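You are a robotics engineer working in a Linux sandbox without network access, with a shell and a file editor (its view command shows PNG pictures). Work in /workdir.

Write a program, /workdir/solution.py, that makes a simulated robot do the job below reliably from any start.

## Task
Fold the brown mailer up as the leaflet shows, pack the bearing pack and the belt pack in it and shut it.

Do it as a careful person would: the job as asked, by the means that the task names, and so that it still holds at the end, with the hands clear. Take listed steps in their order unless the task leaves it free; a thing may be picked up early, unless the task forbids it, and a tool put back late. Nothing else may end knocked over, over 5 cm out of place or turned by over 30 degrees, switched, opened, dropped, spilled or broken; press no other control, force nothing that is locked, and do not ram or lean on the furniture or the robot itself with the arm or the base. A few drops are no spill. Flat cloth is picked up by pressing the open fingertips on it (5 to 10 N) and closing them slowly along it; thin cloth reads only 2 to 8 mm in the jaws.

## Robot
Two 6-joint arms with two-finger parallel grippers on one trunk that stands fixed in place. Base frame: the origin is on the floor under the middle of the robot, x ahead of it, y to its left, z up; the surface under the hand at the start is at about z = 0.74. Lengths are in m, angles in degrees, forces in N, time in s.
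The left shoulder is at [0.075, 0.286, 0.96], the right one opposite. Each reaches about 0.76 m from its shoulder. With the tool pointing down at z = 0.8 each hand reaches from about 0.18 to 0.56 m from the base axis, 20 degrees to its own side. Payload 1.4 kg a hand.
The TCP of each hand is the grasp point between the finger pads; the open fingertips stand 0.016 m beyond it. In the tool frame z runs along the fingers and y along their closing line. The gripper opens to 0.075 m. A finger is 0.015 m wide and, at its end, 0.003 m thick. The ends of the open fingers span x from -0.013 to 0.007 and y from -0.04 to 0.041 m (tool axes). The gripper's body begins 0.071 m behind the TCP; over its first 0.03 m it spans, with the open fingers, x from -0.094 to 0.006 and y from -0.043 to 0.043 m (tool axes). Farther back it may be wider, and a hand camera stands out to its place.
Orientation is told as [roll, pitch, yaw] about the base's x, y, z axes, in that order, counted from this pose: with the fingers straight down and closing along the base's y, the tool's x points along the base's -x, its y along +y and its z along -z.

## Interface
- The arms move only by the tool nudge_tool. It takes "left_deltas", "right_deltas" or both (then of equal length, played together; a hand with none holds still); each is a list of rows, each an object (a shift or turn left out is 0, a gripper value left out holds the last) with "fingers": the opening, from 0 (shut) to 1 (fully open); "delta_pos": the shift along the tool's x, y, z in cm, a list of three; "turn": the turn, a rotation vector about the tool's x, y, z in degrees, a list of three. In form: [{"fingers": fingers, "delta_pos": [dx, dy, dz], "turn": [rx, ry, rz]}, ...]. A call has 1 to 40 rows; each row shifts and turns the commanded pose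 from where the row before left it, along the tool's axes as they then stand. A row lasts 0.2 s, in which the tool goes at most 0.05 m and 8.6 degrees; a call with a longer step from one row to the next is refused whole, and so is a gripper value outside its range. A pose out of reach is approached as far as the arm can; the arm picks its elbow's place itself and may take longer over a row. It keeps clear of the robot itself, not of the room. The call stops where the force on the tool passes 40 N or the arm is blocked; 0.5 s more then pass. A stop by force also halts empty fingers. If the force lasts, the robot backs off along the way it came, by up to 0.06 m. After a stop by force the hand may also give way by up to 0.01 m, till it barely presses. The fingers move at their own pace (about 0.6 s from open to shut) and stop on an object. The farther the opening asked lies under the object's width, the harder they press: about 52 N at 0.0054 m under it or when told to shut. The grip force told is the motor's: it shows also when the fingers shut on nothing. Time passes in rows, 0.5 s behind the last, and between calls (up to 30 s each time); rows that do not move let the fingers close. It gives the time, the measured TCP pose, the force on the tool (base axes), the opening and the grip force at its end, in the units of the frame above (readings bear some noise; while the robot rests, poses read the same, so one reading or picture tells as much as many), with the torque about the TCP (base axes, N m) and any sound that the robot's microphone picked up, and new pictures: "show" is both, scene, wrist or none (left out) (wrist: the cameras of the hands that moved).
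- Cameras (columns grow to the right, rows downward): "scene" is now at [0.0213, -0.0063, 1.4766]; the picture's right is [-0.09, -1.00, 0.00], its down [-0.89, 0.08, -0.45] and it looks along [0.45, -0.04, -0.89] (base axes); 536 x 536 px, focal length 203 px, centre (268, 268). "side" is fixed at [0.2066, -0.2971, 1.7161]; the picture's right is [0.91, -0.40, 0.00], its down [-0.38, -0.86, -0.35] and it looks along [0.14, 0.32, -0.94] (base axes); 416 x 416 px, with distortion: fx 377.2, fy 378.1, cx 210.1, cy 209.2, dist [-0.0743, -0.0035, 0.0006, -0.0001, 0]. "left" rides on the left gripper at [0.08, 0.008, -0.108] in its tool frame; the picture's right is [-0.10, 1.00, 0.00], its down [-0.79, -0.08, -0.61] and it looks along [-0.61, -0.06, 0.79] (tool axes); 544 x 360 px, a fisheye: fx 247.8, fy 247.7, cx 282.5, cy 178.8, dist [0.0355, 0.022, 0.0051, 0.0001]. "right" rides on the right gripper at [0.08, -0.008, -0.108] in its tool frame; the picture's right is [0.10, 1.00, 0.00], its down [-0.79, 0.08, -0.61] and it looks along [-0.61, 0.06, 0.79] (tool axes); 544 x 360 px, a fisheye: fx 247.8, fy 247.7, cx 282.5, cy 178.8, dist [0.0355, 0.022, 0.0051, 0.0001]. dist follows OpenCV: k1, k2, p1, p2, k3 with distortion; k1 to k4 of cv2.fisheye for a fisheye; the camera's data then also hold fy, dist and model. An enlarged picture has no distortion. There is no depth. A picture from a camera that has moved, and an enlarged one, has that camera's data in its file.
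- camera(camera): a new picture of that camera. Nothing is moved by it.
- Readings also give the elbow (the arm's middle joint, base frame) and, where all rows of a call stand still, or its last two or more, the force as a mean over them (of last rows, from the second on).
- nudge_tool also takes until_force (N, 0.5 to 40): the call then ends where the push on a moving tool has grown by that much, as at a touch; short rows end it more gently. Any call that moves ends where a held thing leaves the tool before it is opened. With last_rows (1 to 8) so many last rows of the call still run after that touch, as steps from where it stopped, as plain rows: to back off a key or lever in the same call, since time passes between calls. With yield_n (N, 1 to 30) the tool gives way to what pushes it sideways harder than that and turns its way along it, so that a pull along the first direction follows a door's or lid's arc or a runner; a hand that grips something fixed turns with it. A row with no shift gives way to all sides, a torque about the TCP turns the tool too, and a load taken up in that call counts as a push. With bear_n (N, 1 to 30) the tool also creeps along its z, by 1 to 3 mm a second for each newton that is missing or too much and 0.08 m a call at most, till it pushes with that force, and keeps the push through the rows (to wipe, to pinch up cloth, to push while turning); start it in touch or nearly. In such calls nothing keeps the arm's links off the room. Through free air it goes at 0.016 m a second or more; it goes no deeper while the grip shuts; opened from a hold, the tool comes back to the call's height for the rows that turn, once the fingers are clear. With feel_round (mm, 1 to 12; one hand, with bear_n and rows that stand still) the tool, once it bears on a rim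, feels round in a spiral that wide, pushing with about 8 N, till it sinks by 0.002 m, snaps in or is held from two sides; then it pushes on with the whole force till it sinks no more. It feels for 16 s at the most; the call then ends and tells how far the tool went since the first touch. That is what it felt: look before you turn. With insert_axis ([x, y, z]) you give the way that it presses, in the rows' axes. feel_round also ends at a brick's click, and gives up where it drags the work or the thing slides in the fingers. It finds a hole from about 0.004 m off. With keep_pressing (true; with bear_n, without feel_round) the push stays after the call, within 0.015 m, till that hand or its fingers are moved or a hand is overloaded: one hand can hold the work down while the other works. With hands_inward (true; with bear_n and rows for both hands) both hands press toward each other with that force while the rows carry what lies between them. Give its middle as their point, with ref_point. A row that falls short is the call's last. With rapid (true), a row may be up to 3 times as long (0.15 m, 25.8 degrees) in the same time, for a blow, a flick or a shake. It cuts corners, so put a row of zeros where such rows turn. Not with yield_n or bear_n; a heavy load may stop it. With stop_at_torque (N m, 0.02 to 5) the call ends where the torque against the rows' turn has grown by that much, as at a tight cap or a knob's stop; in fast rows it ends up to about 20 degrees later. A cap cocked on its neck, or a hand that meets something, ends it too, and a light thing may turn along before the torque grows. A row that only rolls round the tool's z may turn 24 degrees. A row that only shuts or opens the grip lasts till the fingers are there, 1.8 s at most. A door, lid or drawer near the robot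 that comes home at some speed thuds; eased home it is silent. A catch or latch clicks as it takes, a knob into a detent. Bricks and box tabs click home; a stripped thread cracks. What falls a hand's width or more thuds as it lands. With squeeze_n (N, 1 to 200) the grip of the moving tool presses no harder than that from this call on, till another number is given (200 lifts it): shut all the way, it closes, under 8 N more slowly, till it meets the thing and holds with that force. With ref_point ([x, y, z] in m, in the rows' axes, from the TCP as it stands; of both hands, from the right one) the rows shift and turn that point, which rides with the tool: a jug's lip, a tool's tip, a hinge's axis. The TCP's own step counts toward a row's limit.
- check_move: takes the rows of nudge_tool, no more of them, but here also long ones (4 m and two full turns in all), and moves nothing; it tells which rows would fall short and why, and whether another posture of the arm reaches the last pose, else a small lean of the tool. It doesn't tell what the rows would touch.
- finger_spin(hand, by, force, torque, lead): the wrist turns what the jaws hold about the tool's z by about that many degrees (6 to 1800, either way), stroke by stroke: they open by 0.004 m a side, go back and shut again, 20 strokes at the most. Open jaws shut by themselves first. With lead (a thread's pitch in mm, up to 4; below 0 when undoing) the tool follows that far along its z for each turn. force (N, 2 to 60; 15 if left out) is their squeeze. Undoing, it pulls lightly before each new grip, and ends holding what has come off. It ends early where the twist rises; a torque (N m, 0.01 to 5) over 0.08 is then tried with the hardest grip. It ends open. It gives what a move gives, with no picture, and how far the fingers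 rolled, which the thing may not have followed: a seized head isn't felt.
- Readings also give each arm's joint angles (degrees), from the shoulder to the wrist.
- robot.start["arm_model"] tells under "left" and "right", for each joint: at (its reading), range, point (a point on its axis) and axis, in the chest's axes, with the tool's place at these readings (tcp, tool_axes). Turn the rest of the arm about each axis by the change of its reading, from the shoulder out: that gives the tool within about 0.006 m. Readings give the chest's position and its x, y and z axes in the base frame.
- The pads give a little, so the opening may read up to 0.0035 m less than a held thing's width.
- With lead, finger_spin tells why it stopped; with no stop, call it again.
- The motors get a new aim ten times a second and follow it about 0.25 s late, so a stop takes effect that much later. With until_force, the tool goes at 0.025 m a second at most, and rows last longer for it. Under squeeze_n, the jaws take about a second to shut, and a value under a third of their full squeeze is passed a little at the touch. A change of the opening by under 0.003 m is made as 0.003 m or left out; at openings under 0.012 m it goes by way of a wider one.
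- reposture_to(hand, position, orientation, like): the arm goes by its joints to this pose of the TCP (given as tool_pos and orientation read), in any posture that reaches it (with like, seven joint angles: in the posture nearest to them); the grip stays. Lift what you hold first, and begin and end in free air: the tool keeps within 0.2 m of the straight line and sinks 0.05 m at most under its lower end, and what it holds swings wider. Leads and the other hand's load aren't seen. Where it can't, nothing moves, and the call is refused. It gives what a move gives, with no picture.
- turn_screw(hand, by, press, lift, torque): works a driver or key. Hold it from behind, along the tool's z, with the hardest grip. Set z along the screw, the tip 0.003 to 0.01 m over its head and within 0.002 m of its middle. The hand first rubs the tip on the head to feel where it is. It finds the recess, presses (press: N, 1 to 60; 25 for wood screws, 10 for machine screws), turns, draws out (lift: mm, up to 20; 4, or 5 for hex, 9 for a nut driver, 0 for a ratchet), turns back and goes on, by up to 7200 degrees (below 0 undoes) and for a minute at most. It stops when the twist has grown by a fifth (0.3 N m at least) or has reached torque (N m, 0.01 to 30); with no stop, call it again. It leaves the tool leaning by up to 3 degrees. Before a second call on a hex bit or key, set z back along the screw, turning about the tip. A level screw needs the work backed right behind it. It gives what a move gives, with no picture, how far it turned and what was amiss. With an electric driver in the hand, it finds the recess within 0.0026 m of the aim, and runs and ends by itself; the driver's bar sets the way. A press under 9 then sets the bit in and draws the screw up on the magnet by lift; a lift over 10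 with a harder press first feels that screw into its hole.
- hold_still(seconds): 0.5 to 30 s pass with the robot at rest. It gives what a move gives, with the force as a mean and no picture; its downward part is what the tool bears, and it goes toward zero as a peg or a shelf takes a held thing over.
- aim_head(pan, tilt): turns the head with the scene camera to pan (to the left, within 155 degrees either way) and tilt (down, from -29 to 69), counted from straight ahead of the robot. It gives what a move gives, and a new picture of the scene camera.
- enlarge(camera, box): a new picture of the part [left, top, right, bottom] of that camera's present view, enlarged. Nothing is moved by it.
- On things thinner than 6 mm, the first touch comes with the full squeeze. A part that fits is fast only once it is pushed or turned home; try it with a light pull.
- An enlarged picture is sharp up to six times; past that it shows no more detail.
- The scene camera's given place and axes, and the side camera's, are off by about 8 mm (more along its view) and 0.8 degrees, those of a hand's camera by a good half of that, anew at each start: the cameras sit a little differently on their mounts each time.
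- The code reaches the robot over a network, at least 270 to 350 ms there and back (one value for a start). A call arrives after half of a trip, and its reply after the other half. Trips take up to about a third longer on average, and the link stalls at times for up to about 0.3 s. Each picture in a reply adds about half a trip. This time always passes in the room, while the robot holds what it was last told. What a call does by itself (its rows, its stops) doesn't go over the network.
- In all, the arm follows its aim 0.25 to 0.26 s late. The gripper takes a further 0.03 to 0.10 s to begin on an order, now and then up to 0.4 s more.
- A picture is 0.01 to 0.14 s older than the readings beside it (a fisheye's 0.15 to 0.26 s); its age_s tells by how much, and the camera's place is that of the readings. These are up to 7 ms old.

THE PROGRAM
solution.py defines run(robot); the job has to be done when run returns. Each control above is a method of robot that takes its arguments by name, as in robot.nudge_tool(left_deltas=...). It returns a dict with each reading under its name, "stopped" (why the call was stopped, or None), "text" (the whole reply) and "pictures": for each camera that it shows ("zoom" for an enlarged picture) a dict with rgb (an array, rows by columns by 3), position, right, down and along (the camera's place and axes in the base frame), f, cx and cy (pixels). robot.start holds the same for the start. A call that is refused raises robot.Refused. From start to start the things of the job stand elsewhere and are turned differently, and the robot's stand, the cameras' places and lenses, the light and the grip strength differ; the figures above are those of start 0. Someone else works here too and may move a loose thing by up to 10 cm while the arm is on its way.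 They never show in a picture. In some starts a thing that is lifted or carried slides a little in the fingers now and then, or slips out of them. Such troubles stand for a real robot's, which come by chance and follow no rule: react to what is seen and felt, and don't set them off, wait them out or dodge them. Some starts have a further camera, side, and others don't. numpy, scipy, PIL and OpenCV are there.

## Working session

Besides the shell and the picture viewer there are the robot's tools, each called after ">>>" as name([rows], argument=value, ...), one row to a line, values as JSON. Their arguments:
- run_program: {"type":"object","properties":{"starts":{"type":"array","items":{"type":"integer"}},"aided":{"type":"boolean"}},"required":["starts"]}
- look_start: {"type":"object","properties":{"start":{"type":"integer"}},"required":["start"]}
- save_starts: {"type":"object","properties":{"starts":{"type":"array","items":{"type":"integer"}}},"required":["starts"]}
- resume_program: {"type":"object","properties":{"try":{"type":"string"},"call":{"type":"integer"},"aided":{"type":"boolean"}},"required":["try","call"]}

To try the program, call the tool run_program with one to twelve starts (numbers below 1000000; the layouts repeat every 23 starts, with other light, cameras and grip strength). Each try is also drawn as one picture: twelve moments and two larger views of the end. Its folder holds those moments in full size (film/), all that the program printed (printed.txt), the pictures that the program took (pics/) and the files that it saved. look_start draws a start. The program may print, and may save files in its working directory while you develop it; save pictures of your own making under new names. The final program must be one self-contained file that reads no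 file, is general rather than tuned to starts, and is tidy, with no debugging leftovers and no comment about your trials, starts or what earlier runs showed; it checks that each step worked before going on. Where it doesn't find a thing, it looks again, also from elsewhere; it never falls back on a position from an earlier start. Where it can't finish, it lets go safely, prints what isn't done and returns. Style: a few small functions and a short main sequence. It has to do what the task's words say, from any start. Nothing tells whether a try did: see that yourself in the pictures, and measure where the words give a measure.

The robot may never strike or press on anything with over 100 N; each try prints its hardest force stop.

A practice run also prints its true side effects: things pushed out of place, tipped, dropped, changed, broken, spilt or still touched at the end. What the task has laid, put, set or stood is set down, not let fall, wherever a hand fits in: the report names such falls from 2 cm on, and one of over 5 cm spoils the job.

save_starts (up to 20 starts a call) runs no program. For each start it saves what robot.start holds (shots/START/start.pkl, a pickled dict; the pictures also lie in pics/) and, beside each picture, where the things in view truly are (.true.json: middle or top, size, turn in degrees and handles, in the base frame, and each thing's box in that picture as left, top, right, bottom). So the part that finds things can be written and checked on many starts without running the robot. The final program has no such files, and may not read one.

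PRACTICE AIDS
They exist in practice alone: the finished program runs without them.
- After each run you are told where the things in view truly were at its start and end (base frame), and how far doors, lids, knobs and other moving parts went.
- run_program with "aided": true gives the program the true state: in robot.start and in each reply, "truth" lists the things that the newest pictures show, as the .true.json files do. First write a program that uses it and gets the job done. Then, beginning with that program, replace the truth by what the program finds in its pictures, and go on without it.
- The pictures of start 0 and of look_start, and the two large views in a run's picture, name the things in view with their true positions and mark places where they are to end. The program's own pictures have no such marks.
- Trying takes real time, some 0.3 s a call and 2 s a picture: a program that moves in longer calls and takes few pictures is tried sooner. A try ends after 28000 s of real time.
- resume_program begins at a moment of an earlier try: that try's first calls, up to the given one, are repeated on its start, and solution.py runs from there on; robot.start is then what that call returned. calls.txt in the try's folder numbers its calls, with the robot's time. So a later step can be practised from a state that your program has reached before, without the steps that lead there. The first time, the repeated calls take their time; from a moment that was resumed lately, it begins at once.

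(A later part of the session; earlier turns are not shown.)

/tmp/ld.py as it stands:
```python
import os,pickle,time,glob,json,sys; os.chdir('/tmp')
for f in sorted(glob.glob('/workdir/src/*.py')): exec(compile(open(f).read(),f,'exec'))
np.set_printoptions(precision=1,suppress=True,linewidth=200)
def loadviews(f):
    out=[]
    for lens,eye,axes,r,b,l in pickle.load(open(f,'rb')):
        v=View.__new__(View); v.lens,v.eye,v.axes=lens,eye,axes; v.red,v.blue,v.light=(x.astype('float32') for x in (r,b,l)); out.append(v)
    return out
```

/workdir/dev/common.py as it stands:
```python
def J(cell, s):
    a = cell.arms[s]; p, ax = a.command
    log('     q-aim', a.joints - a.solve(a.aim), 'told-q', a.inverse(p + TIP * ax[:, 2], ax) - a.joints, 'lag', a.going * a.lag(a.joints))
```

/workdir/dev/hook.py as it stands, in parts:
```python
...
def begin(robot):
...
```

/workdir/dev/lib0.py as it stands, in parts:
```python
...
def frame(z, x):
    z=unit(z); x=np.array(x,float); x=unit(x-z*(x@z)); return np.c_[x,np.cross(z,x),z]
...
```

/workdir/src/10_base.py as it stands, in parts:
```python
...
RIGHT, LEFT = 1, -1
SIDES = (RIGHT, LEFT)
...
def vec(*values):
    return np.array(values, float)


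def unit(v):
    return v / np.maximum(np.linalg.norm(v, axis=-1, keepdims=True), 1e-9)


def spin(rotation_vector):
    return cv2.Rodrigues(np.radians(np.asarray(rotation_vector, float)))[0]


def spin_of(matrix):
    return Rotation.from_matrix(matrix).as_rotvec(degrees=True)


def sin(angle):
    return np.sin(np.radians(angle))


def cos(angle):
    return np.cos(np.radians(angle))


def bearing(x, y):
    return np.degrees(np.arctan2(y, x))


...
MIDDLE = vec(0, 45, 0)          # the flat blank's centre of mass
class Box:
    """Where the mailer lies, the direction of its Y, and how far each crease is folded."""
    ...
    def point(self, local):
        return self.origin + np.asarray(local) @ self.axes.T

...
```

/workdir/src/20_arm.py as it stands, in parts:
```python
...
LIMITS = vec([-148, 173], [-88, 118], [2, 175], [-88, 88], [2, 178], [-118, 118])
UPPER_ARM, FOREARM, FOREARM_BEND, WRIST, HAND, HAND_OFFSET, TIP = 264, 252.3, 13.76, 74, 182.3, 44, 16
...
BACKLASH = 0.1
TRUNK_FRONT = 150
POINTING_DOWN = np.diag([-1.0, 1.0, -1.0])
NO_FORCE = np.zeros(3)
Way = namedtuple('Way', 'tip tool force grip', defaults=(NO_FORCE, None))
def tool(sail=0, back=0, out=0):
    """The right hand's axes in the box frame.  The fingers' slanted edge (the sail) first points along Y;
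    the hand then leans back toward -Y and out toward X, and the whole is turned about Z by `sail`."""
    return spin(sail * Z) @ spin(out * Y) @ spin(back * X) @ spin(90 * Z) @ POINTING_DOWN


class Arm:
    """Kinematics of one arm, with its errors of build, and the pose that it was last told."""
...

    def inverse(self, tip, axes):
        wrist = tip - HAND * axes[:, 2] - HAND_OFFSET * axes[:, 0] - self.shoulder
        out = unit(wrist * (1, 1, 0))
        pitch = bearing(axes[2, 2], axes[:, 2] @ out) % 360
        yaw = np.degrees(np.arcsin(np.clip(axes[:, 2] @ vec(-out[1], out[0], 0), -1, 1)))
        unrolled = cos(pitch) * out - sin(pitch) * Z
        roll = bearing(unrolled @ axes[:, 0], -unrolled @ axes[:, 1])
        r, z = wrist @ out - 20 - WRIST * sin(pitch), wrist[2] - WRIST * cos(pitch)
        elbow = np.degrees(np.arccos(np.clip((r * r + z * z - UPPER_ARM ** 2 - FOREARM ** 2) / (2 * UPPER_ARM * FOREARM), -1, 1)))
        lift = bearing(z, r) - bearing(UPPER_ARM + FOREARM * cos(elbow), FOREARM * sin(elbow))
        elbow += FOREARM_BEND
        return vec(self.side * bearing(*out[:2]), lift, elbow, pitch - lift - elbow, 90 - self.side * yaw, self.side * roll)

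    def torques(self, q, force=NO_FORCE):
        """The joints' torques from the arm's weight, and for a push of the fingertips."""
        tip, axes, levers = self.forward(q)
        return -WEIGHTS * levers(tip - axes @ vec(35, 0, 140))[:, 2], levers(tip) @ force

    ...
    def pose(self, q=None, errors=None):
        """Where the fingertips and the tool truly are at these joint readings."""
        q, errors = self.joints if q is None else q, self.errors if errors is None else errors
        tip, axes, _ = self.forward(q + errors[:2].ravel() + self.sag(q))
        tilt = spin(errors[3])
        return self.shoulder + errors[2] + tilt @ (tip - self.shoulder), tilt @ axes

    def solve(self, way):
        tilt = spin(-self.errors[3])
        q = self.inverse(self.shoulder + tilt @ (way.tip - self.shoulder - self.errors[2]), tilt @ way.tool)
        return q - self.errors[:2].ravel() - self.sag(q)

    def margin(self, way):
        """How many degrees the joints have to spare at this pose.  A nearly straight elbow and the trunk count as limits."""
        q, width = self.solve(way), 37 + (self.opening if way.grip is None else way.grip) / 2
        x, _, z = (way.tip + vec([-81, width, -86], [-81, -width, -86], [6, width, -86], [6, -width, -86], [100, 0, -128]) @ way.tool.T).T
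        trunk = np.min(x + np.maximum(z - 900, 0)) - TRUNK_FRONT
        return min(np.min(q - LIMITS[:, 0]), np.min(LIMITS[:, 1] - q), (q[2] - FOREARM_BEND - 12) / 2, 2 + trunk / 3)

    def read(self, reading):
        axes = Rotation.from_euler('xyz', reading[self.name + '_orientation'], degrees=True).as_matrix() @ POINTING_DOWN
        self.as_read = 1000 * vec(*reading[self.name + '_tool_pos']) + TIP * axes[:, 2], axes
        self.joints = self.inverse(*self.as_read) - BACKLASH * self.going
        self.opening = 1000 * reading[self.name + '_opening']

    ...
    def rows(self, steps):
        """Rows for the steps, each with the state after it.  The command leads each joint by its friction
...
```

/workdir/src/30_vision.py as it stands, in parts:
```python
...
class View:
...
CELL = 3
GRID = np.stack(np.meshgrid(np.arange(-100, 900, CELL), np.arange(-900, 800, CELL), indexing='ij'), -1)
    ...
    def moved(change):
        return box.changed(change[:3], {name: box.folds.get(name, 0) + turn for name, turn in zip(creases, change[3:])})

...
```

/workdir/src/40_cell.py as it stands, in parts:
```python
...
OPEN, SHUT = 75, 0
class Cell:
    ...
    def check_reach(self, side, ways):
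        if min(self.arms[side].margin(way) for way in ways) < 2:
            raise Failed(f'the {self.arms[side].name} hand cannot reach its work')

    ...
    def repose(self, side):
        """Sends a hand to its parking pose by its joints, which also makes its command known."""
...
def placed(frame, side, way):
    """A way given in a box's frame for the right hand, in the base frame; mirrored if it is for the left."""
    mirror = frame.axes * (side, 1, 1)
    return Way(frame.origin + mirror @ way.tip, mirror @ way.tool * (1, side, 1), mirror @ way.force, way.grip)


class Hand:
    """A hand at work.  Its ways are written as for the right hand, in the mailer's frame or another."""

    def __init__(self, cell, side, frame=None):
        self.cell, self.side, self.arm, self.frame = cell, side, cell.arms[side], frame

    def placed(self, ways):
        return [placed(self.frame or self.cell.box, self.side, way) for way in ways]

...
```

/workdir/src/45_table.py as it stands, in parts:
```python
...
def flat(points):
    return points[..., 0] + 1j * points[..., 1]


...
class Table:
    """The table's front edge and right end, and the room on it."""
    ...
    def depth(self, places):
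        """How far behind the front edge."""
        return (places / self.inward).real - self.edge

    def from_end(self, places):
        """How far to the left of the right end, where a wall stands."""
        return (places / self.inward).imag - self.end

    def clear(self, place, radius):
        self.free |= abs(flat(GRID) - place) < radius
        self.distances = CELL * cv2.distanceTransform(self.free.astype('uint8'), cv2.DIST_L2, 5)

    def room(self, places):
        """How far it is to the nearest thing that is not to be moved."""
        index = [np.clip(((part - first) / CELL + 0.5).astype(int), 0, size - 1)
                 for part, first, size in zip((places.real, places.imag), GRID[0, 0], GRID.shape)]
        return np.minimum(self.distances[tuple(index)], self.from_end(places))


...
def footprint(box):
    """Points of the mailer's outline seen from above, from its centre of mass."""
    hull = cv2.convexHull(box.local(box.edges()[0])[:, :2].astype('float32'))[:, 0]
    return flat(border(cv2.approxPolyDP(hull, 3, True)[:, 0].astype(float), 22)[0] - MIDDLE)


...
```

View /tmp/a.png

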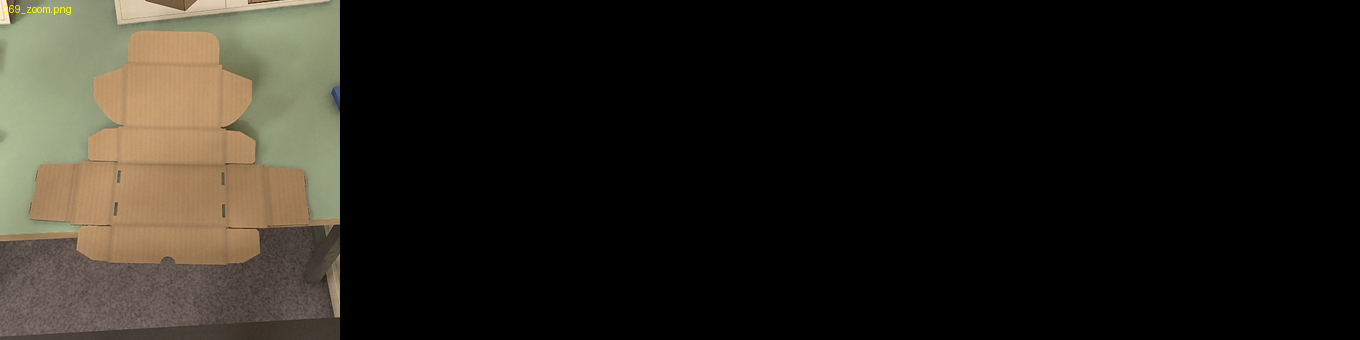

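```bash
cd /workdir; cat > dev/x.py <<'E'
def run(robot):
    cell = begin(robot)
    for s in SIDES: cell.repose(s)
    robot.nudge_tool(right_deltas=[{'fingers': 0}] * 4)
    arm = cell.arms[RIGHT]; data = []; rng = np.random.default_rng(0)
    while len(data) < 90:
        axes = tool(90, rng.uniform(0, 60), rng.uniform(-55, 15)) if rng.random() < 0.6 else tool(rng.uniform(-20, 130), rng.uniform(-10, 50), rng.uniform(-30, 50))
        y, z = rng.uniform(-200, 60), 740 + rng.choice([5, 5, 50, 120])
        ways = [placed(Box((x, y, z), 0), RIGHT, Way(vec(0, 0, 0), axes)) for x in range(400, 150, -8)]
        q = np.array([arm.solve(w) for w in ways]); lim = np.minimum(q - LIMITS[:, 0], LIMITS[:, 1] - q).min(1)
        if lim[:16].min() < 2: continue
        p, ax = arm.command; rows = []
        for w in ways:
            t = w.tip - TIP * w.tool[:, 2]
            rows.append({'delta_pos': list((t - p) @ ax / 10), 'turn': list(spin_of(ax.T @ w.tool))}); p, ax = t, w.tool
        text = robot.check_move(right_deltas=rows)['text']
        m = re.search(r'\(row (\d+): ([^;]*); short by ([\d.]+) m', text)
        data.append((y, z, ways[0].tool, m and (400 - 8 * (int(m.group(1)) - 1), m.group(2), float(m.group(3)))))
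    pickle.dump(data, open('keep.pkl', 'wb'))
E
python3 dev/mk.py dev/x.py
```

```text
(no output)
```

>>> run_program(starts=[0], aided=true)

```text
start 0: the program ran to its end; ended at 42 s after 93 calls; force stops 0; side effects: none; picture: runs/035_start0/film.png
truly, at the start (base frame, m): brown mailer middle [0.391, -0.078, 0.741], turned -73.0 degrees; bearing pack middle [0.341, 0.198, 0.748], turned -30.0 degrees; brown mailer inside top [0.395, -0.077, 0.743], turned -73.0 degrees; belt pack middle [0.318, -0.303, 0.748], turned -83.0 degrees; brown mailer right front ear middle [0.347, -0.205, 0.741], turned to -0.0 degrees (shut 90.0, open 0.0); brown mailer left front ear middle [0.283, 0.001, 0.741], turned to -0.0 degrees (shut 90.0, open 0.0); brown mailer left inner wall middle [0.337, 0.095, 0.741], turned to 0.0 degrees (shut 90.0, open 0.0); brown mailer left wall top middle [0.347, 0.065, 0.741], turned to 0.0 degrees (shut 90.0, open 0.0); brown mailer right outer wall middle [0.426, -0.19, 0.741], turned to -0.0 degrees (shut 90.0, open 0.0); brown mailer right wall top middle [0.436, -0.221, 0.741], turned to 0.0 degrees (shut 90.0, open 0.0); brown mailer left outer wall middle [0.356, 0.034, 0.741], turned to -0.0 degrees (shut 90.0, open 0.0); brown mailer front wall middle [0.314, -0.102, 0.741], turned to 0.0 degrees (shut 90.0, open 0.0); brown mailer right inner wall middle [0.445, -0.252, 0.741], turned to 0.0 degrees (shut 90.0, open 0.0); brown mailer left back ear middle [0.436, 0.049, 0.741], turned to 0.0 degrees (shut 90.0, open 0.0); brown mailer right back ear middle [0.5, -0.157, 0.741], turned to 0.0 degrees (shut 90.0, open 0.0); brown mailer back wall middle [0.469, -0.054, 0.741], turned to -0.0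 degrees (shut 90.0, open 0.0)
truly, at the end (base frame, m): brown mailer middle [0.391, -0.078, 0.741], turned -73.0 degrees; bearing pack middle [0.341, 0.198, 0.748], turned -30.0 degrees; brown mailer inside top [0.395, -0.077, 0.743], turned -73.0 degrees; belt pack middle [0.318, -0.303, 0.748], turned -83.0 degrees; brown mailer right front ear middle [0.347, -0.205, 0.741], turned to -0.0 degrees (shut 90.0, open 0.0); silicone sock middle [0.323, 0.498, 0.75], turned -90.0 degrees; brown mailer front wall middle [0.314, -0.102, 0.741], turned to 0.0 degrees (shut 90.0, open 0.0); brown mailer right wall top middle [0.436, -0.221, 0.741], turned to 0.0 degrees (shut 90.0, open 0.0); brown mailer right inner wall middle [0.445, -0.252, 0.741], turned to 0.0 degrees (shut 90.0, open 0.0); brown mailer right outer wall middle [0.426, -0.19, 0.741], turned to -0.0 degrees (shut 90.0, open 0.0); brown mailer left inner wall middle [0.337, 0.095, 0.741], turned to 0.0 degrees (shut 90.0, open 0.0); brown mailer left wall top middle [0.347, 0.065, 0.741], turned to 0.0 degrees (shut 90.0, open 0.0); brown mailer left outer wall middle [0.356, 0.034, 0.741], turned to -0.0 degrees (shut 90.0, open 0.0); brown mailer left front ear middle [0.283, 0.001, 0.741], turned to -0.0 degrees (shut 90.0, open 0.0); brown mailer right back ear middle [0.5, -0.157, 0.741], turned to 0.0 degrees (shut 90.0, open 0.0); brown mailer left back ear middle [0.436, 0.049, 0.741], turned to 0.0 degrees (shut 90.0, open 0.0)
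truly, parts that move: brown mailer right front ear turns from 90 (shut) to 0 (open) degrees: -0 at the start, -0 to -0 on the way, -0 at the end; brown mailer left front ear turns from 90 (shut) to 0 (open) degrees: -0 at the start, -0 to -0 on the way, -0 at the end; brown mailer left inner wall turns from 90 (shut) to 0 (open) degrees: 0 at the start, 0 to 0 on the way, 0 at the end; brown mailer left wall top turns from 90 (shut) to 0 (open) degrees: 0 at the start, 0 to 0 on the way, 0 at the end; brown mailer right outer wall turns from 90 (shut) to 0 (open) degrees: -0 at the start, -0 to -0 on the way, -0 at the end; brown mailer right wall top turns from 90 (shut) to 0 (open) degrees: 0 at the start, 0 to 0 on the way, 0 at the end; brown mailer left outer wall turns from 90 (shut) to 0 (open) degrees: -0 at the start, -0 to -0 on the way, -0 at the end; brown mailer front wall turns from 90 (shut) to 0 (open) degrees: 0 at the start, 0 to 0 on the way, 0 at the end
```

```bash
cd /workdir; cat > /tmp/t3.py <<'E'
exec(open('/tmp/ld.py').read())
d=pickle.load(open(sorted(glob.glob('/workdir/runs/*/keep.pkl'))[-1],'rb'))
import collections; print(collections.Counter(r[3] and r[3][1] for r in d))
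a=Arm(RIGHT); rows=[]
for y,z,ax,r in d:
    if r and 'body' in r[1] and r[0]<400:
        tip=vec(r[0]+min(8,1000*r[2]),y,z)
        pts=tip+vec([-81,37,-86],[-81,-37,-86],[6,37,-86],[6,-37,-86],[100,0,-128],[-44,0,-182])@ax.T
        q=a.solve(Way(tip,ax)); out=vec(cos(q[0]),sin(q[0]),0); p=q[1]+q[2]+q[3]; fore=pts[5]-WRIST*(sin(p)*out+cos(p)*Z)
        rows.append((tip,pts[:4][pts[:4,0].argmin()],pts[4],pts[5],fore))
rows.sort(key=lambda r:r[3][0])
for r in rows[::2]: print(*[p.round().astype(int) for p in r])
E
python3 /tmp/t3.py
```

```text
Counter({"the arm would meet the robot's body": 87, None: 2, 'joint 3 at its end (1 is at the shoulder)': 1})
[166 -49 860] [ 66  12 899] [  87 -173  929] [ 26 -44 984] [  27  -56 1057]
[166  10 860] [ 61  28 924] [ 134 -145  896] [ 51 -57 991] [  53 -107 1046]
[165  58 860] [ 87 138 913] [ 97 -43 968] [  67  101 1014] [  67   99 1088]
[ 219 -154  860] [ 125 -151  940] [ 204 -314  884] [ 131 -243 1000] [  87 -278 1048]
[ 168 -193  860] [ 107 -194  968] [ 163 -353  882] [ 134 -287 1018] [ 108 -292 1087]
[279 -25 790] [179  23 846] [ 220 -162  856] [155 -43 929] [139 -86 987]
[280  53 790] [176  82 850] [237 -97 837] [159   3 924] [142 -47 975]
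[263 -17 790] [164  -9 864] [ 242 -176  819] [164 -98 927] [ 137 -150  973]
[232 -68 790] [152 -67 885] [ 222 -228  814] [ 169 -159  941] [ 135 -202  991]
[168 -89 860] [ 139 -139  934] [ 43 -94 964] [ 171 -127 1043] [ 160 -144 1115]
[224 -80 790] [151 -81 890] [ 217 -240  812] [ 172 -174  943] [ 137 -214  995]
[296 -88 745] [204 -21 794] [ 223 -207  828] [173 -73 886] [ 157 -107  949]
[264 -34 745] [174 -10 827] [ 236 -187  794] [175 -92 899] [ 150 -137  953]
[164 -63 860] [115 -50 973] [ 221 -200  926] [ 178 -107 1041] [ 166 -127 1112]
[238   1 790] [157 -25 880] [ 243 -161  780] [ 181 -125  916] [ 145 -177  954]
[ 240 -171  745] [ 172 -134  841] [ 218 -316  815] [ 186 -208  920] [ 157 -229  985]
[236 -56 745] [174  -4 839] [ 214 -189  835] [191 -68 926] [177 -93 995]
[ 168 -132  860] [ 141 -204  914] [ 168 -294  859] [ 196 -250 1003] [ 177 -257 1074]
[323  43 745] [213  59 799] [ 289 -113  777] [197 -26 865] [170 -80 907]
[192  21 790] [153   8 874] [ 90 -81 865] [199 -43 966] [ 182  -74 1031]
[341 -76 745] [232 -36 788] [ 282 -219  795] [ 200 -108  864] [ 166 -156  909]
[216 -63 745] [172   5 838] [ 207 -180  857] [201 -46 931] [ 196  -56 1004]
[ 248 -181  745] [ 174 -191  844] [ 255 -342  764] [ 202 -282  895] [ 175 -286  964]
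[208 -40 745] [168  -5 857] [ 206 -186  816] [203 -81 928] [ 187 -105  996]
[214  21 745] [173 102 829] [208 -79 873] [205  65 927] [ 204   64 1001]
[214 -33 745] [172  25 846] [ 209 -161  845] [206 -34 932] [ 197  -49 1004]
[168  -4 860] [144  22 947] [ 85 -61 988] [ 207   15 1042] [ 206   14 1116]
[192 -67 745] [ 161 -138  797] [ 192 -230  746] [ 209 -183  891] [ 175 -209  951]
[248  14 745] [171  48 836] [ 281 -105  851] [212   8 929] [ 203  -10 1000]
[ 192 -107  745] [ 164 -180  797] [ 191 -269  741] [ 218 -227  887] [ 192 -239  955]
[200  33 745] [173  12 832] [212 -88 853] [221  45 931] [ 217   37 1004]
[ 188 -181  745] [ 166 -237  817] [ 198 -337  788] [ 225 -253  914] [ 226 -253  988]
[184 -89 745] [ 165 -142  820] [ 196 -243  794] [ 226 -154  915] [ 212 -167  987]
[ 211 -193  745] [ 175 -193  832] [ 161 -299  858] [ 231 -183  931] [ 225 -187 1005]
[ 184 -140  745] [ 163 -140  867] [ 252 -283  780] [ 239 -204  912] [ 244 -201  986]
[ 328 -115  790] [ 262 -142  852] [172 -88 823] [ 245 -102  958] [ 224 -125 1024]
[ 168 -153  860] [ 164 -218  928] [ 162 -315  877] [ 251 -260  990] [ 272 -256 1060]
[168  -5 860] [167 -74 924] [ 149 -167  869] [ 257 -127  972] [ 229 -152 1035]
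[320  16 745] [261  67 798] [170   7 807] [259  75 912] [257  72 986]
[156 -74 745] [ 167 -113  829] [ 182 -220  810] [ 262 -118  892] [ 267 -114  966]
[168 -30 860] [172 -70 945] [ 169 -178  927] [ 265  -90 1009] [ 258  -96 1083]
[312 -25 745] [269 -10 827] [170 -56 818] [280 -70 924] [257 -94 990]
[285  51 745] [256  12 825] [163  64 852] [292  35 931] [ 286   26 1005]
[ 220 -148  745] [ 222 -188  830] [ 165 -280  821] [ 306 -251  876] [ 318 -249  949]
```

```bash
cd /workdir; python3 - <<'E'
p='/workdir/src/10_base.py'; s=open(p).read()
s=s.replace('''def spin(rotation_vector):''','''def dot(a, b):
    return (a * b).sum(-1)


def spin(rotation_vector):''')
open(p,'w').write(s)

p='/workdir/src/20_arm.py'; s=open(p).read()
a=s.index("    def inverse(self"); b=s.index("    def torques")
s=s[:a]+'''    def inverse(self, tip, axes):
        """The joint angles for a pose, or for an array of poses."""
        tool_x, tool_y, tool_z = np.moveaxis(axes, -1, 0)
        wrist = tip - HAND * tool_z - HAND_OFFSET * tool_x - self.shoulder
        out = unit(wrist * (1, 1, 0))
        pitch = bearing(tool_z[..., 2], dot(tool_z, out)) % 360
        yaw = np.degrees(np.arcsin(np.clip(dot(tool_z, np.cross(Z, out)), -1, 1)))
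        unrolled = cos(pitch)[..., None] * out - sin(pitch)[..., None] * Z
        roll = bearing(dot(unrolled, tool_x), -dot(unrolled, tool_y))
        r, z = dot(wrist, out) - 20 - WRIST * sin(pitch), wrist[..., 2] - WRIST * cos(pitch)
        elbow = np.degrees(np.arccos(np.clip((r * r + z * z - UPPER_ARM ** 2 - FOREARM ** 2) / (2 * UPPER_ARM * FOREARM), -1, 1)))
        lift = bearing(z, r) - bearing(UPPER_ARM + FOREARM * cos(elbow), FOREARM * sin(elbow))
        elbow += FOREARM_BEND
        return np.stack([self.side * bearing(out[..., 0], out[..., 1]), lift, elbow, pitch - lift - elbow,
                         90 - self.side * yaw, self.side * roll], -1)

'''+s[b:]
a=s.index("    def margin(self"); b=s.index("    def read(self")
s=s[:a]+'''    def outline(self, way, q):
        """Outermost points of the hand, its camera and the wrist."""
        width = 37 + (self.opening if way.grip is None else way.grip) / 2
        points = [way.tip + way.tool @ vec(*point) for point in (
            (0, 0, 0), (-81, width, -86), (-81, -width, -86), (6, width, -86), (6, -width, -86), (100, 0, -128), (-HAND_OFFSET, 0, -HAND))]
        pitch = q[..., 1:4].sum(-1, keepdims=True)
        return np.array(points + [points[-1] - WRIST * (sin(pitch) * unit((points[-1] - self.shoulder) * (1, 1, 0)) + cos(pitch) * Z)])

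    def margin(self, way):
        """How many degrees the joints have to spare at a pose.  A nearly straight elbow and the trunk count as limits."""
        q = self.inverse(way.tip, way.tool)
        x, _, z = np.moveaxis(self.outline(way, q), -1, 0)
        trunk = np.minimum(np.min(x[:-2] + 0.75 * np.maximum(z[:-2] - 860, 0), 0), np.min(x[-2:] + 0.4 * np.maximum(z[-2:] - 910, 0), 0))
        return np.min([np.minimum(q - LIMITS[:, 0], LIMITS[:, 1] - q).min(-1), (q[..., 2] - FOREARM_BEND - 12) / 2, (trunk - TRUNK_FRONT) / 3], 0)

'''+s[b:]
s=s.replace("TRUNK_FRONT = 150","TRUNK_FRONT = 170")
open(p,'w').write(s)

p='/workdir/src/40_cell.py'; s=open(p).read()
a=s.index("class Hand:")
s=s[:a]+'''class Rehearsal:
    """Stands in for a hand and only notes the ways that it is sent."""

    def __init__(self, side):
        self.side, self.ways = side, []

    def note(self, ways):
        for way in ways:
            self.ways.append(way._replace(grip=self.ways[-1].grip) if way.grip is None and self.ways else way)

    def fly(self, *ways):
        self.note(ways)

    def move(self, *ways, pace=25):
        self.note(ways)

    def park(self):
        pass

    def press(self, point, axes, force, grip):
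        """Comes down on a point and presses on it."""
        self.fly(Way(point + 40 * Z, axes, grip=grip))
        self.move(Way(point + 10 * Z, axes), Way(point, axes), Way(point, axes), Way(point, axes, -force * Z), pace=12)

    def back_off(self, distance=70):
        tip, axes, *_ = self.ways[-1]
        self.move(Way(tip, axes), Way(tip - distance * axes[:, 2], axes))

    def leave(self, distance=70):
        self.back_off(distance)
        self.park()


class Hand(Rehearsal):
    """A hand at work.  Its ways are written as for the right hand, in the mailer's frame or another."""

    def __init__(self, cell, side, frame=None):
        super().__init__(side)
        self.cell, self.arm, self.frame = cell, cell.arms[side], frame or cell.box

    def placed(self, ways):
        self.note(ways)
        return [placed(self.frame, self.side, way) for way in ways]

    def fly(self, *ways):
        self.cell.fly({self.side: self.placed(ways)})

    def move(self, *ways, pace=25):
        self.cell.move(self.side, *self.placed(ways), pace=pace)

    def park(self):
        self.cell.park(self.side)

    def miss(self):
        """How far the fingertips are from where they were sent."""
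        return (self.arm.pose()[0] - self.arm.aim.tip) @ self.frame.axes * (self.side, 1, 1)
'''
s=s.replace("for way in ways) < 2:","for way in ways) < 0:")
open(p,'w').write(s)

p='/workdir/src/45_table.py'; s=open(p).read()
s=s.replace('''        self.distances = CELL * cv2.distanceTransform(self.free.astype('uint8'), cv2.DIST_L2, 5)
''','''        outside, inside = (cv2.distanceTransform(mask.astype('uint8'), cv2.DIST_L2, 5) for mask in (self.free, ~self.free))
        self.distances = CELL * (outside - inside)
''')
s=s.replace('''    def room(self, places):
        """How far it is to the nearest thing that is not to be moved."""''','''    def room(self, places, height=0):
        """How far it is to the nearest thing that is not to be moved; such things are low, or lean away."""''')
s=s.replace("np.minimum(self.distances[tuple(index)], self.from_end(places))","np.minimum(self.distances[tuple(index)] + 0.25 * height, self.from_end(places))")
open(p,'w').write(s)
E
cat > src/60_fold.py <<'E'
# ---------------------------------------------------------------- folding

HOLD = 15


def swung(hinge, outward, radius, angle, offset=0):
    """A point of a panel that lay along `outward` from its hinge and has risen by the angle, `offset` off its inner face."""
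    return hinge + radius * (cos(angle) * outward + sin(angle) * Z) + offset * (cos(angle) * Z - sin(angle) * outward)


def with_pad(point, axes, outward, force=NO_FORCE, grip=OPEN):
    """The way that puts the pad of the open hand's outer finger at a point."""
    return Way(point - grip / 2 * axes[:, 1] * np.sign(axes[:, 1] @ outward), axes, force, grip)


def lift_edge(hand, hinge, outward, radius, axes, top):
    """Catches a flat panel's edge on a finger pad and leads it up along its arc.  The pad keeps pressing toward the hinge."""
    def on_edge(angle, push, lift):
        return with_pad(swung(hinge, outward, radius, angle), axes, outward, swung(0, outward, -push, angle, lift), 40)

    hand.press(with_pad(hinge + (radius + 9) * outward, axes, outward, grip=40).tip, axes, 3, 40)
    hand.move(*[on_edge(0, push, lift) for push, lift in ((1.5, -3), (3, -3), (4, -3), (4, -2), (4, -1), (4, 0))])
    hand.move(*[on_edge(angle, np.interp(angle, (15, 50), (4, 1)), min(0.8, angle / 16)) for angle in np.r_[1:15:2, 15:top + 1:5]])
    hand.move(*[on_edge(angle, 0, 0) for angle in np.linspace(top, top / 2, 4)])


def lift_lid_by_its_edge(hand, holder):
    holder.press(vec(0, 15, 5), tool(90, 35), HOLD, 50)
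    lift_edge(hand, vec(10, 52.5, 1.5), Y, 212, tool(90, 15, 8), 70)
    hand.leave()
    holder.leave()


def lift_lid_by_rocking(hand, holder):
    """Rocks the blank over the table's edge, gets a finger under the tuck flap and bends the back wall up."""
    def under(angle, out=0):
        return with_pad(swung(vec(48 + out, 52.5, 1.5), Y, 186, angle), spin(max(angle - 20, 0) / 2 * X) @ tool(0, 20, 70), X)

    brink = vec(30, -55, 5)
    hand.fly(under(12, 90))
    holder.press(brink, spin(18 * X) @ tool(90, 30), 5, OPEN)
    hand.move(under(12))
    holder.move(Way(brink, tool(90, 30), -8 * Z), Way(brink, tool(90, 30), -HOLD * Z))
    hand.move(*[under(angle) for angle in (*range(18, 79, 6), *range(72, 23, -6))], under(24, 90))
    hand.park()
    holder.leave()


BEFORE_FRONT_WALL = [Way(vec(22, -124, height), tool(90, 35, -18), grip=SHUT) for height in (90, 14)]


def behind_front_wall(angle, force=0):
    return Way(swung(vec(22, -52.5, 1.5), -Y, 44, angle, np.interp(angle, (20, 60), (-10, -5))),
               tool(90, 35, np.interp(angle, (25, 130), (-42, 0))), swung(0, -Y, 0, angle, force), SHUT)


def lift_front_wall(hand, holder):
    """Rocks the blank onto its half raised back wall, gets a finger under the front wall and bends it up."""
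    def straddling(rock, force):
        return Way(vec(25, 52.5, 3) + spin(rock * X) @ vec(0, -12, 7), spin((10 + rock) * X) @ tool(90, 25), -force * Z, OPEN)

    hand.fly(*BEFORE_FRONT_WALL)
    holder.press(*straddling(0, 0)[:2], 2, OPEN)
    holder.move(straddling(-22, 2))
    hand.move(behind_front_wall(20))
    holder.move(straddling(0, 4), straddling(5, 8), straddling(5, HOLD))
    hand.move(*[behind_front_wall(angle, 3) for angle in range(20, 66, 5)])
    hand.move(*[behind_front_wall(angle) for angle in (55, 45, 35, 25)], *BEFORE_FRONT_WALL[::-1])
    hand.park()
    holder.leave()


def fold_back_wall(hand, holder, start=24, over=158):
    def behind(angle, out=0):
        radius, gap = np.interp(angle, (90, 140), (172, 95)), np.interp(angle, (30, 110), (20, 7))
        return Way(swung(vec(55 + out, 52.5, 1.5), Y, radius, angle, -gap), tool(0, np.interp(angle, (20, 70, 130), (30, 15, 5)), 45), grip=SHUT)

    holder.press(vec(165, 0, 5), tool(90, 40), HOLD, 50)
    hand.fly(behind(start, 110))
    hand.move(*[behind(angle) for angle in np.linspace(start, over, 18)])
    hand.move(*[behind(angle) for angle in np.linspace(over, 70, 9)], behind(70, 110))
    hand.park()
    holder.leave()


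def fold_front_wall(hand, holder, start=20, over=158):
    holder.press(vec(10, 22, 5), tool(90, 45, -8), HOLD, SHUT)
    hand.fly(*BEFORE_FRONT_WALL)
    hand.move(behind_front_wall(start),
              *[behind_front_wall(angle, np.interp(angle, (start, start + 20, 150), (0, 3, 5))) for angle in np.linspace(start, over, 18)])
    hand.move(*[behind_front_wall(angle) for angle in np.linspace(over, 70, 7)])
    hand.leave()
    holder.leave()
E
cat > src/47_plan.py <<'E'
def rehearse(job, side):
    """Some of the ways that a job sends the hands, with that hand at work and the other as its helper."""
    hands = Rehearsal(side), Rehearsal(-side)
    job(*hands)
    return [(hand.side, way) for hand in hands for way in hand.ways[::-max(1, len(hand.ways) // 12)]]


def comfort(cell, origins, axes, ways):
    """For an array of places of the mailer, how much the hands have to spare on their ways, in degrees or 3 mm."""
    frames, worst = namedtuple('Frames', 'origin axes')(origins, axes), np.full(len(origins), np.inf)
    for side, way in ways:
        arm, way = cell.arms[side], placed(frames, side, way)
        points = arm.outline(way, arm.inverse(way.tip, way.tool))
        room = np.minimum(cell.table.room(flat(points), points[..., 2] - origins[:, 2]).min(0), cell.table.from_end(flat(points[-2:])).min(0) - 65)
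        worst = np.min([worst, arm.margin(way), room / 3], 0)
    return worst


E
cat > /tmp/tabs.py <<'E'
exec(open('/tmp/ld.py').read())
import types
def table(edge,ang=0,end=-431):
    T=Table.__new__(Table); T.inward=np.exp(1j*np.radians(ang)); T.edge=edge; T.end=end
    T.free=T.depth(flat(GRID))<400; T.clear(0,0); return T
def mkcell(T):
    c=types.SimpleNamespace(arms={s:Arm(s) for s in SIDES},table=T,packs={},box=Box((400,0,740),0))
    for a in c.arms.values(): a.opening=75
    return c
xs,ys,hs=np.arange(200,620,10),np.arange(-460,200,20),np.arange(-180,180,10)
P=np.array([(x,y,h) for x in xs for y in ys for h in hs],float)
ORG=np.c_[P[:,:2],np.full(len(P),740.)]; AX=np.array([spin((h-90)*Z) for h in hs])[np.tile(np.arange(len(hs)),len(xs)*len(ys))]
def feas(c,jobs,folds={},extra=None,support=40):
    b=Box((0,0,740),0,folds); turn=flat(AX[:,:,0]); cen=flat(ORG)+turn*flat(MIDDLE)
    room=np.min([c.table.room(cen+turn*p) for p in footprint(b)],0)
    ok=(room>10)&(c.table.depth(cen)>support)
    if extra is not None: ok&=extra(c)
    out=np.full(len(P),-99.)
    out[ok]=np.min([np.max([comfort(c,ORG[ok],AX[ok],rehearse(j,s)) for s in ss],0) for j,ss in jobs],0)
    return out
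def show(name,out):
    s=''
    for h in hs:
        m=np.where(P[:,2]==h,out,-99); i=m.argmax()
        if m[i]>=4: s+=f' {h}:{m[i]:.0f}({P[i,0]:.0f},{P[i,1]:.0f})'
    print(name,s if s else f'none, best {out.max():.0f} at {P[out.argmax()]}')
TABS={'183':table(183),'233':table(233),'283':table(283),'333':table(333),'sk310':table(310,-49,-430),'sk400':table(400,-49,-430)}
E
python3 - <<'E'
p='/workdir/src/40_cell.py'; s=open(p).read()
s=s.replace("mirror @ way.tool * (1, side, 1), mirror @ way.force","mirror @ way.tool * (1, side, 1), mirror @ way.force")
open(p,'w').write(s)
E
cat > /tmp/t4.py <<'E'
exec(open('/tmp/tabs.py').read())
for n,T in TABS.items():
    c=mkcell(T); print('==',n)
    for j in (lift_lid_by_its_edge,lift_front_wall,fold_back_wall):
        show(j.__name__[:12],feas(c,[(j,SIDES)]))
E
time python3 /tmp/t4.py
```

```text
== 183
lift_lid_by_  -70:6(230,-80) -60:13(250,-60) -50:21(280,-60) -40:18(270,-80) -30:14(260,-120) -20:10(250,-120) -10:6(240,-120) 10:6(240,120) 20:10(250,20) 30:14(260,-60) 40:18(270,-40) 50:23(280,80) 60:16(260,100) 70:8(240,120)
lift_front_w  -60:7(350,-160) -50:15(350,-180) 50:15(350,100) 60:9(360,180)
fold_back_wa  -10:6(300,-40) 10:6(300,-60)
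== 233
lift_lid_by_  -60:12(260,-80) -50:21(280,-60) -40:21(280,0) -30:15(270,-20) -20:10(250,-120) -10:6(240,-120) 10:6(240,120) 20:10(250,20) 30:15(270,20) 40:21(280,0) 50:23(280,80) 60:16(260,100) 70:5(260,100)
lift_front_w  -60:7(350,-160) -50:23(380,-180) -40:19(380,-200) -30:9(370,-200) 30:9(370,60) 40:19(380,40) 50:23(380,180) 60:9(360,180)
fold_back_wa  -20:4(360,-20) -10:14(330,-20) 0:17(360,0) 10:14(330,-40) 20:4(360,0)
== 283
lift_lid_by_  -60:9(310,-80) -50:19(300,-80) -40:20(290,0) -30:12(290,-40) 30:12(290,40) 40:20(290,0) 50:21(300,80) 60:9(310,80)
lift_front_w  -60:7(350,-160) -50:23(380,-180) -40:32(420,-160) -30:22(410,-180) -20:15(410,-180) -10:6(400,-200) 10:6(400,180) 20:15(410,180) 30:22(410,80) 40:33(430,180) 50:23(380,180) 60:9(360,180)
fold_back_wa  -20:9(350,0) -10:23(350,20) 0:24(390,20) 10:23(400,40) 20:21(410,100) 30:7(390,100)
== 333
lift_lid_by_  -50:13(350,-60) -40:11(340,-20) 40:11(340,20) 50:13(350,60)
lift_front_w  -60:6(360,-160) -50:23(380,-180) -40:32(420,-160) -30:32(440,-140) -20:27(450,-160) -10:20(450,-160) 0:16(450,-180) 10:20(450,180) 20:27(450,180) 30:32(440,120) 40:33(430,180) 50:23(380,180) 60:9(360,180)
fold_back_wa  -20:9(350,0) -10:23(350,20) 0:26(390,40) 10:28(420,80) 20:21(410,100) 30:7(390,100)
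== sk310
lift_lid_by_  -50:10(260,-180) -40:15(270,-180) -30:11(250,-200) -20:7(250,-200) -10:4(230,-240)
lift_front_w  -60:14(370,-240) -50:27(390,-220) -40:33(430,-180) -30:32(440,-200) -20:27(450,-180) -10:21(460,-180) 0:17(450,-240) 10:14(450,-180) 20:16(440,-60) 30:12(480,-40)
fold_back_wa  -30:7(390,-100) -20:19(410,-80) -10:20(390,-80) 0:16(400,-80) 10:15(340,-140)
== sk400
lift_lid_by_ none, best -6 at [ 200. -460.  -70.]
lift_front_w  -70:5(360,-300) -60:17(380,-280) -50:28(390,-240) -40:33(430,-180) -30:32(440,-200) -20:28(450,-200) -10:22(450,-260) 0:17(450,-260) 10:14(450,-180) 20:9(440,-180)
fold_back_wa  -20:18(400,-200) -10:19(390,-200) 0:5(400,-200)
real	0m17.014s
user	0m16.784s
sys	0m0.280s
```

```bash
cd /workdir; ls; ls src dev; wc -l src/*.py
```

```text
dev
pics
runs
shots
solution.py
src
start0
dev:
common.py
e1.py
e2.py
e3.py
e4.py
hook.py
kin.py
l.sh
lib0.py
lib1.py
mk.py
model.py
sheet.py
x.py

src:
10_base.py
20_arm.py
30_vision.py
40_cell.py
45_table.py
47_plan.py
50_setup.py
60_fold.py
  161 src/10_base.py
  157 src/20_arm.py
  197 src/30_vision.py
  168 src/40_cell.py
  131 src/45_table.py
   18 src/47_plan.py
   62 src/50_setup.py
   93 src/60_fold.py
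  987 total
```

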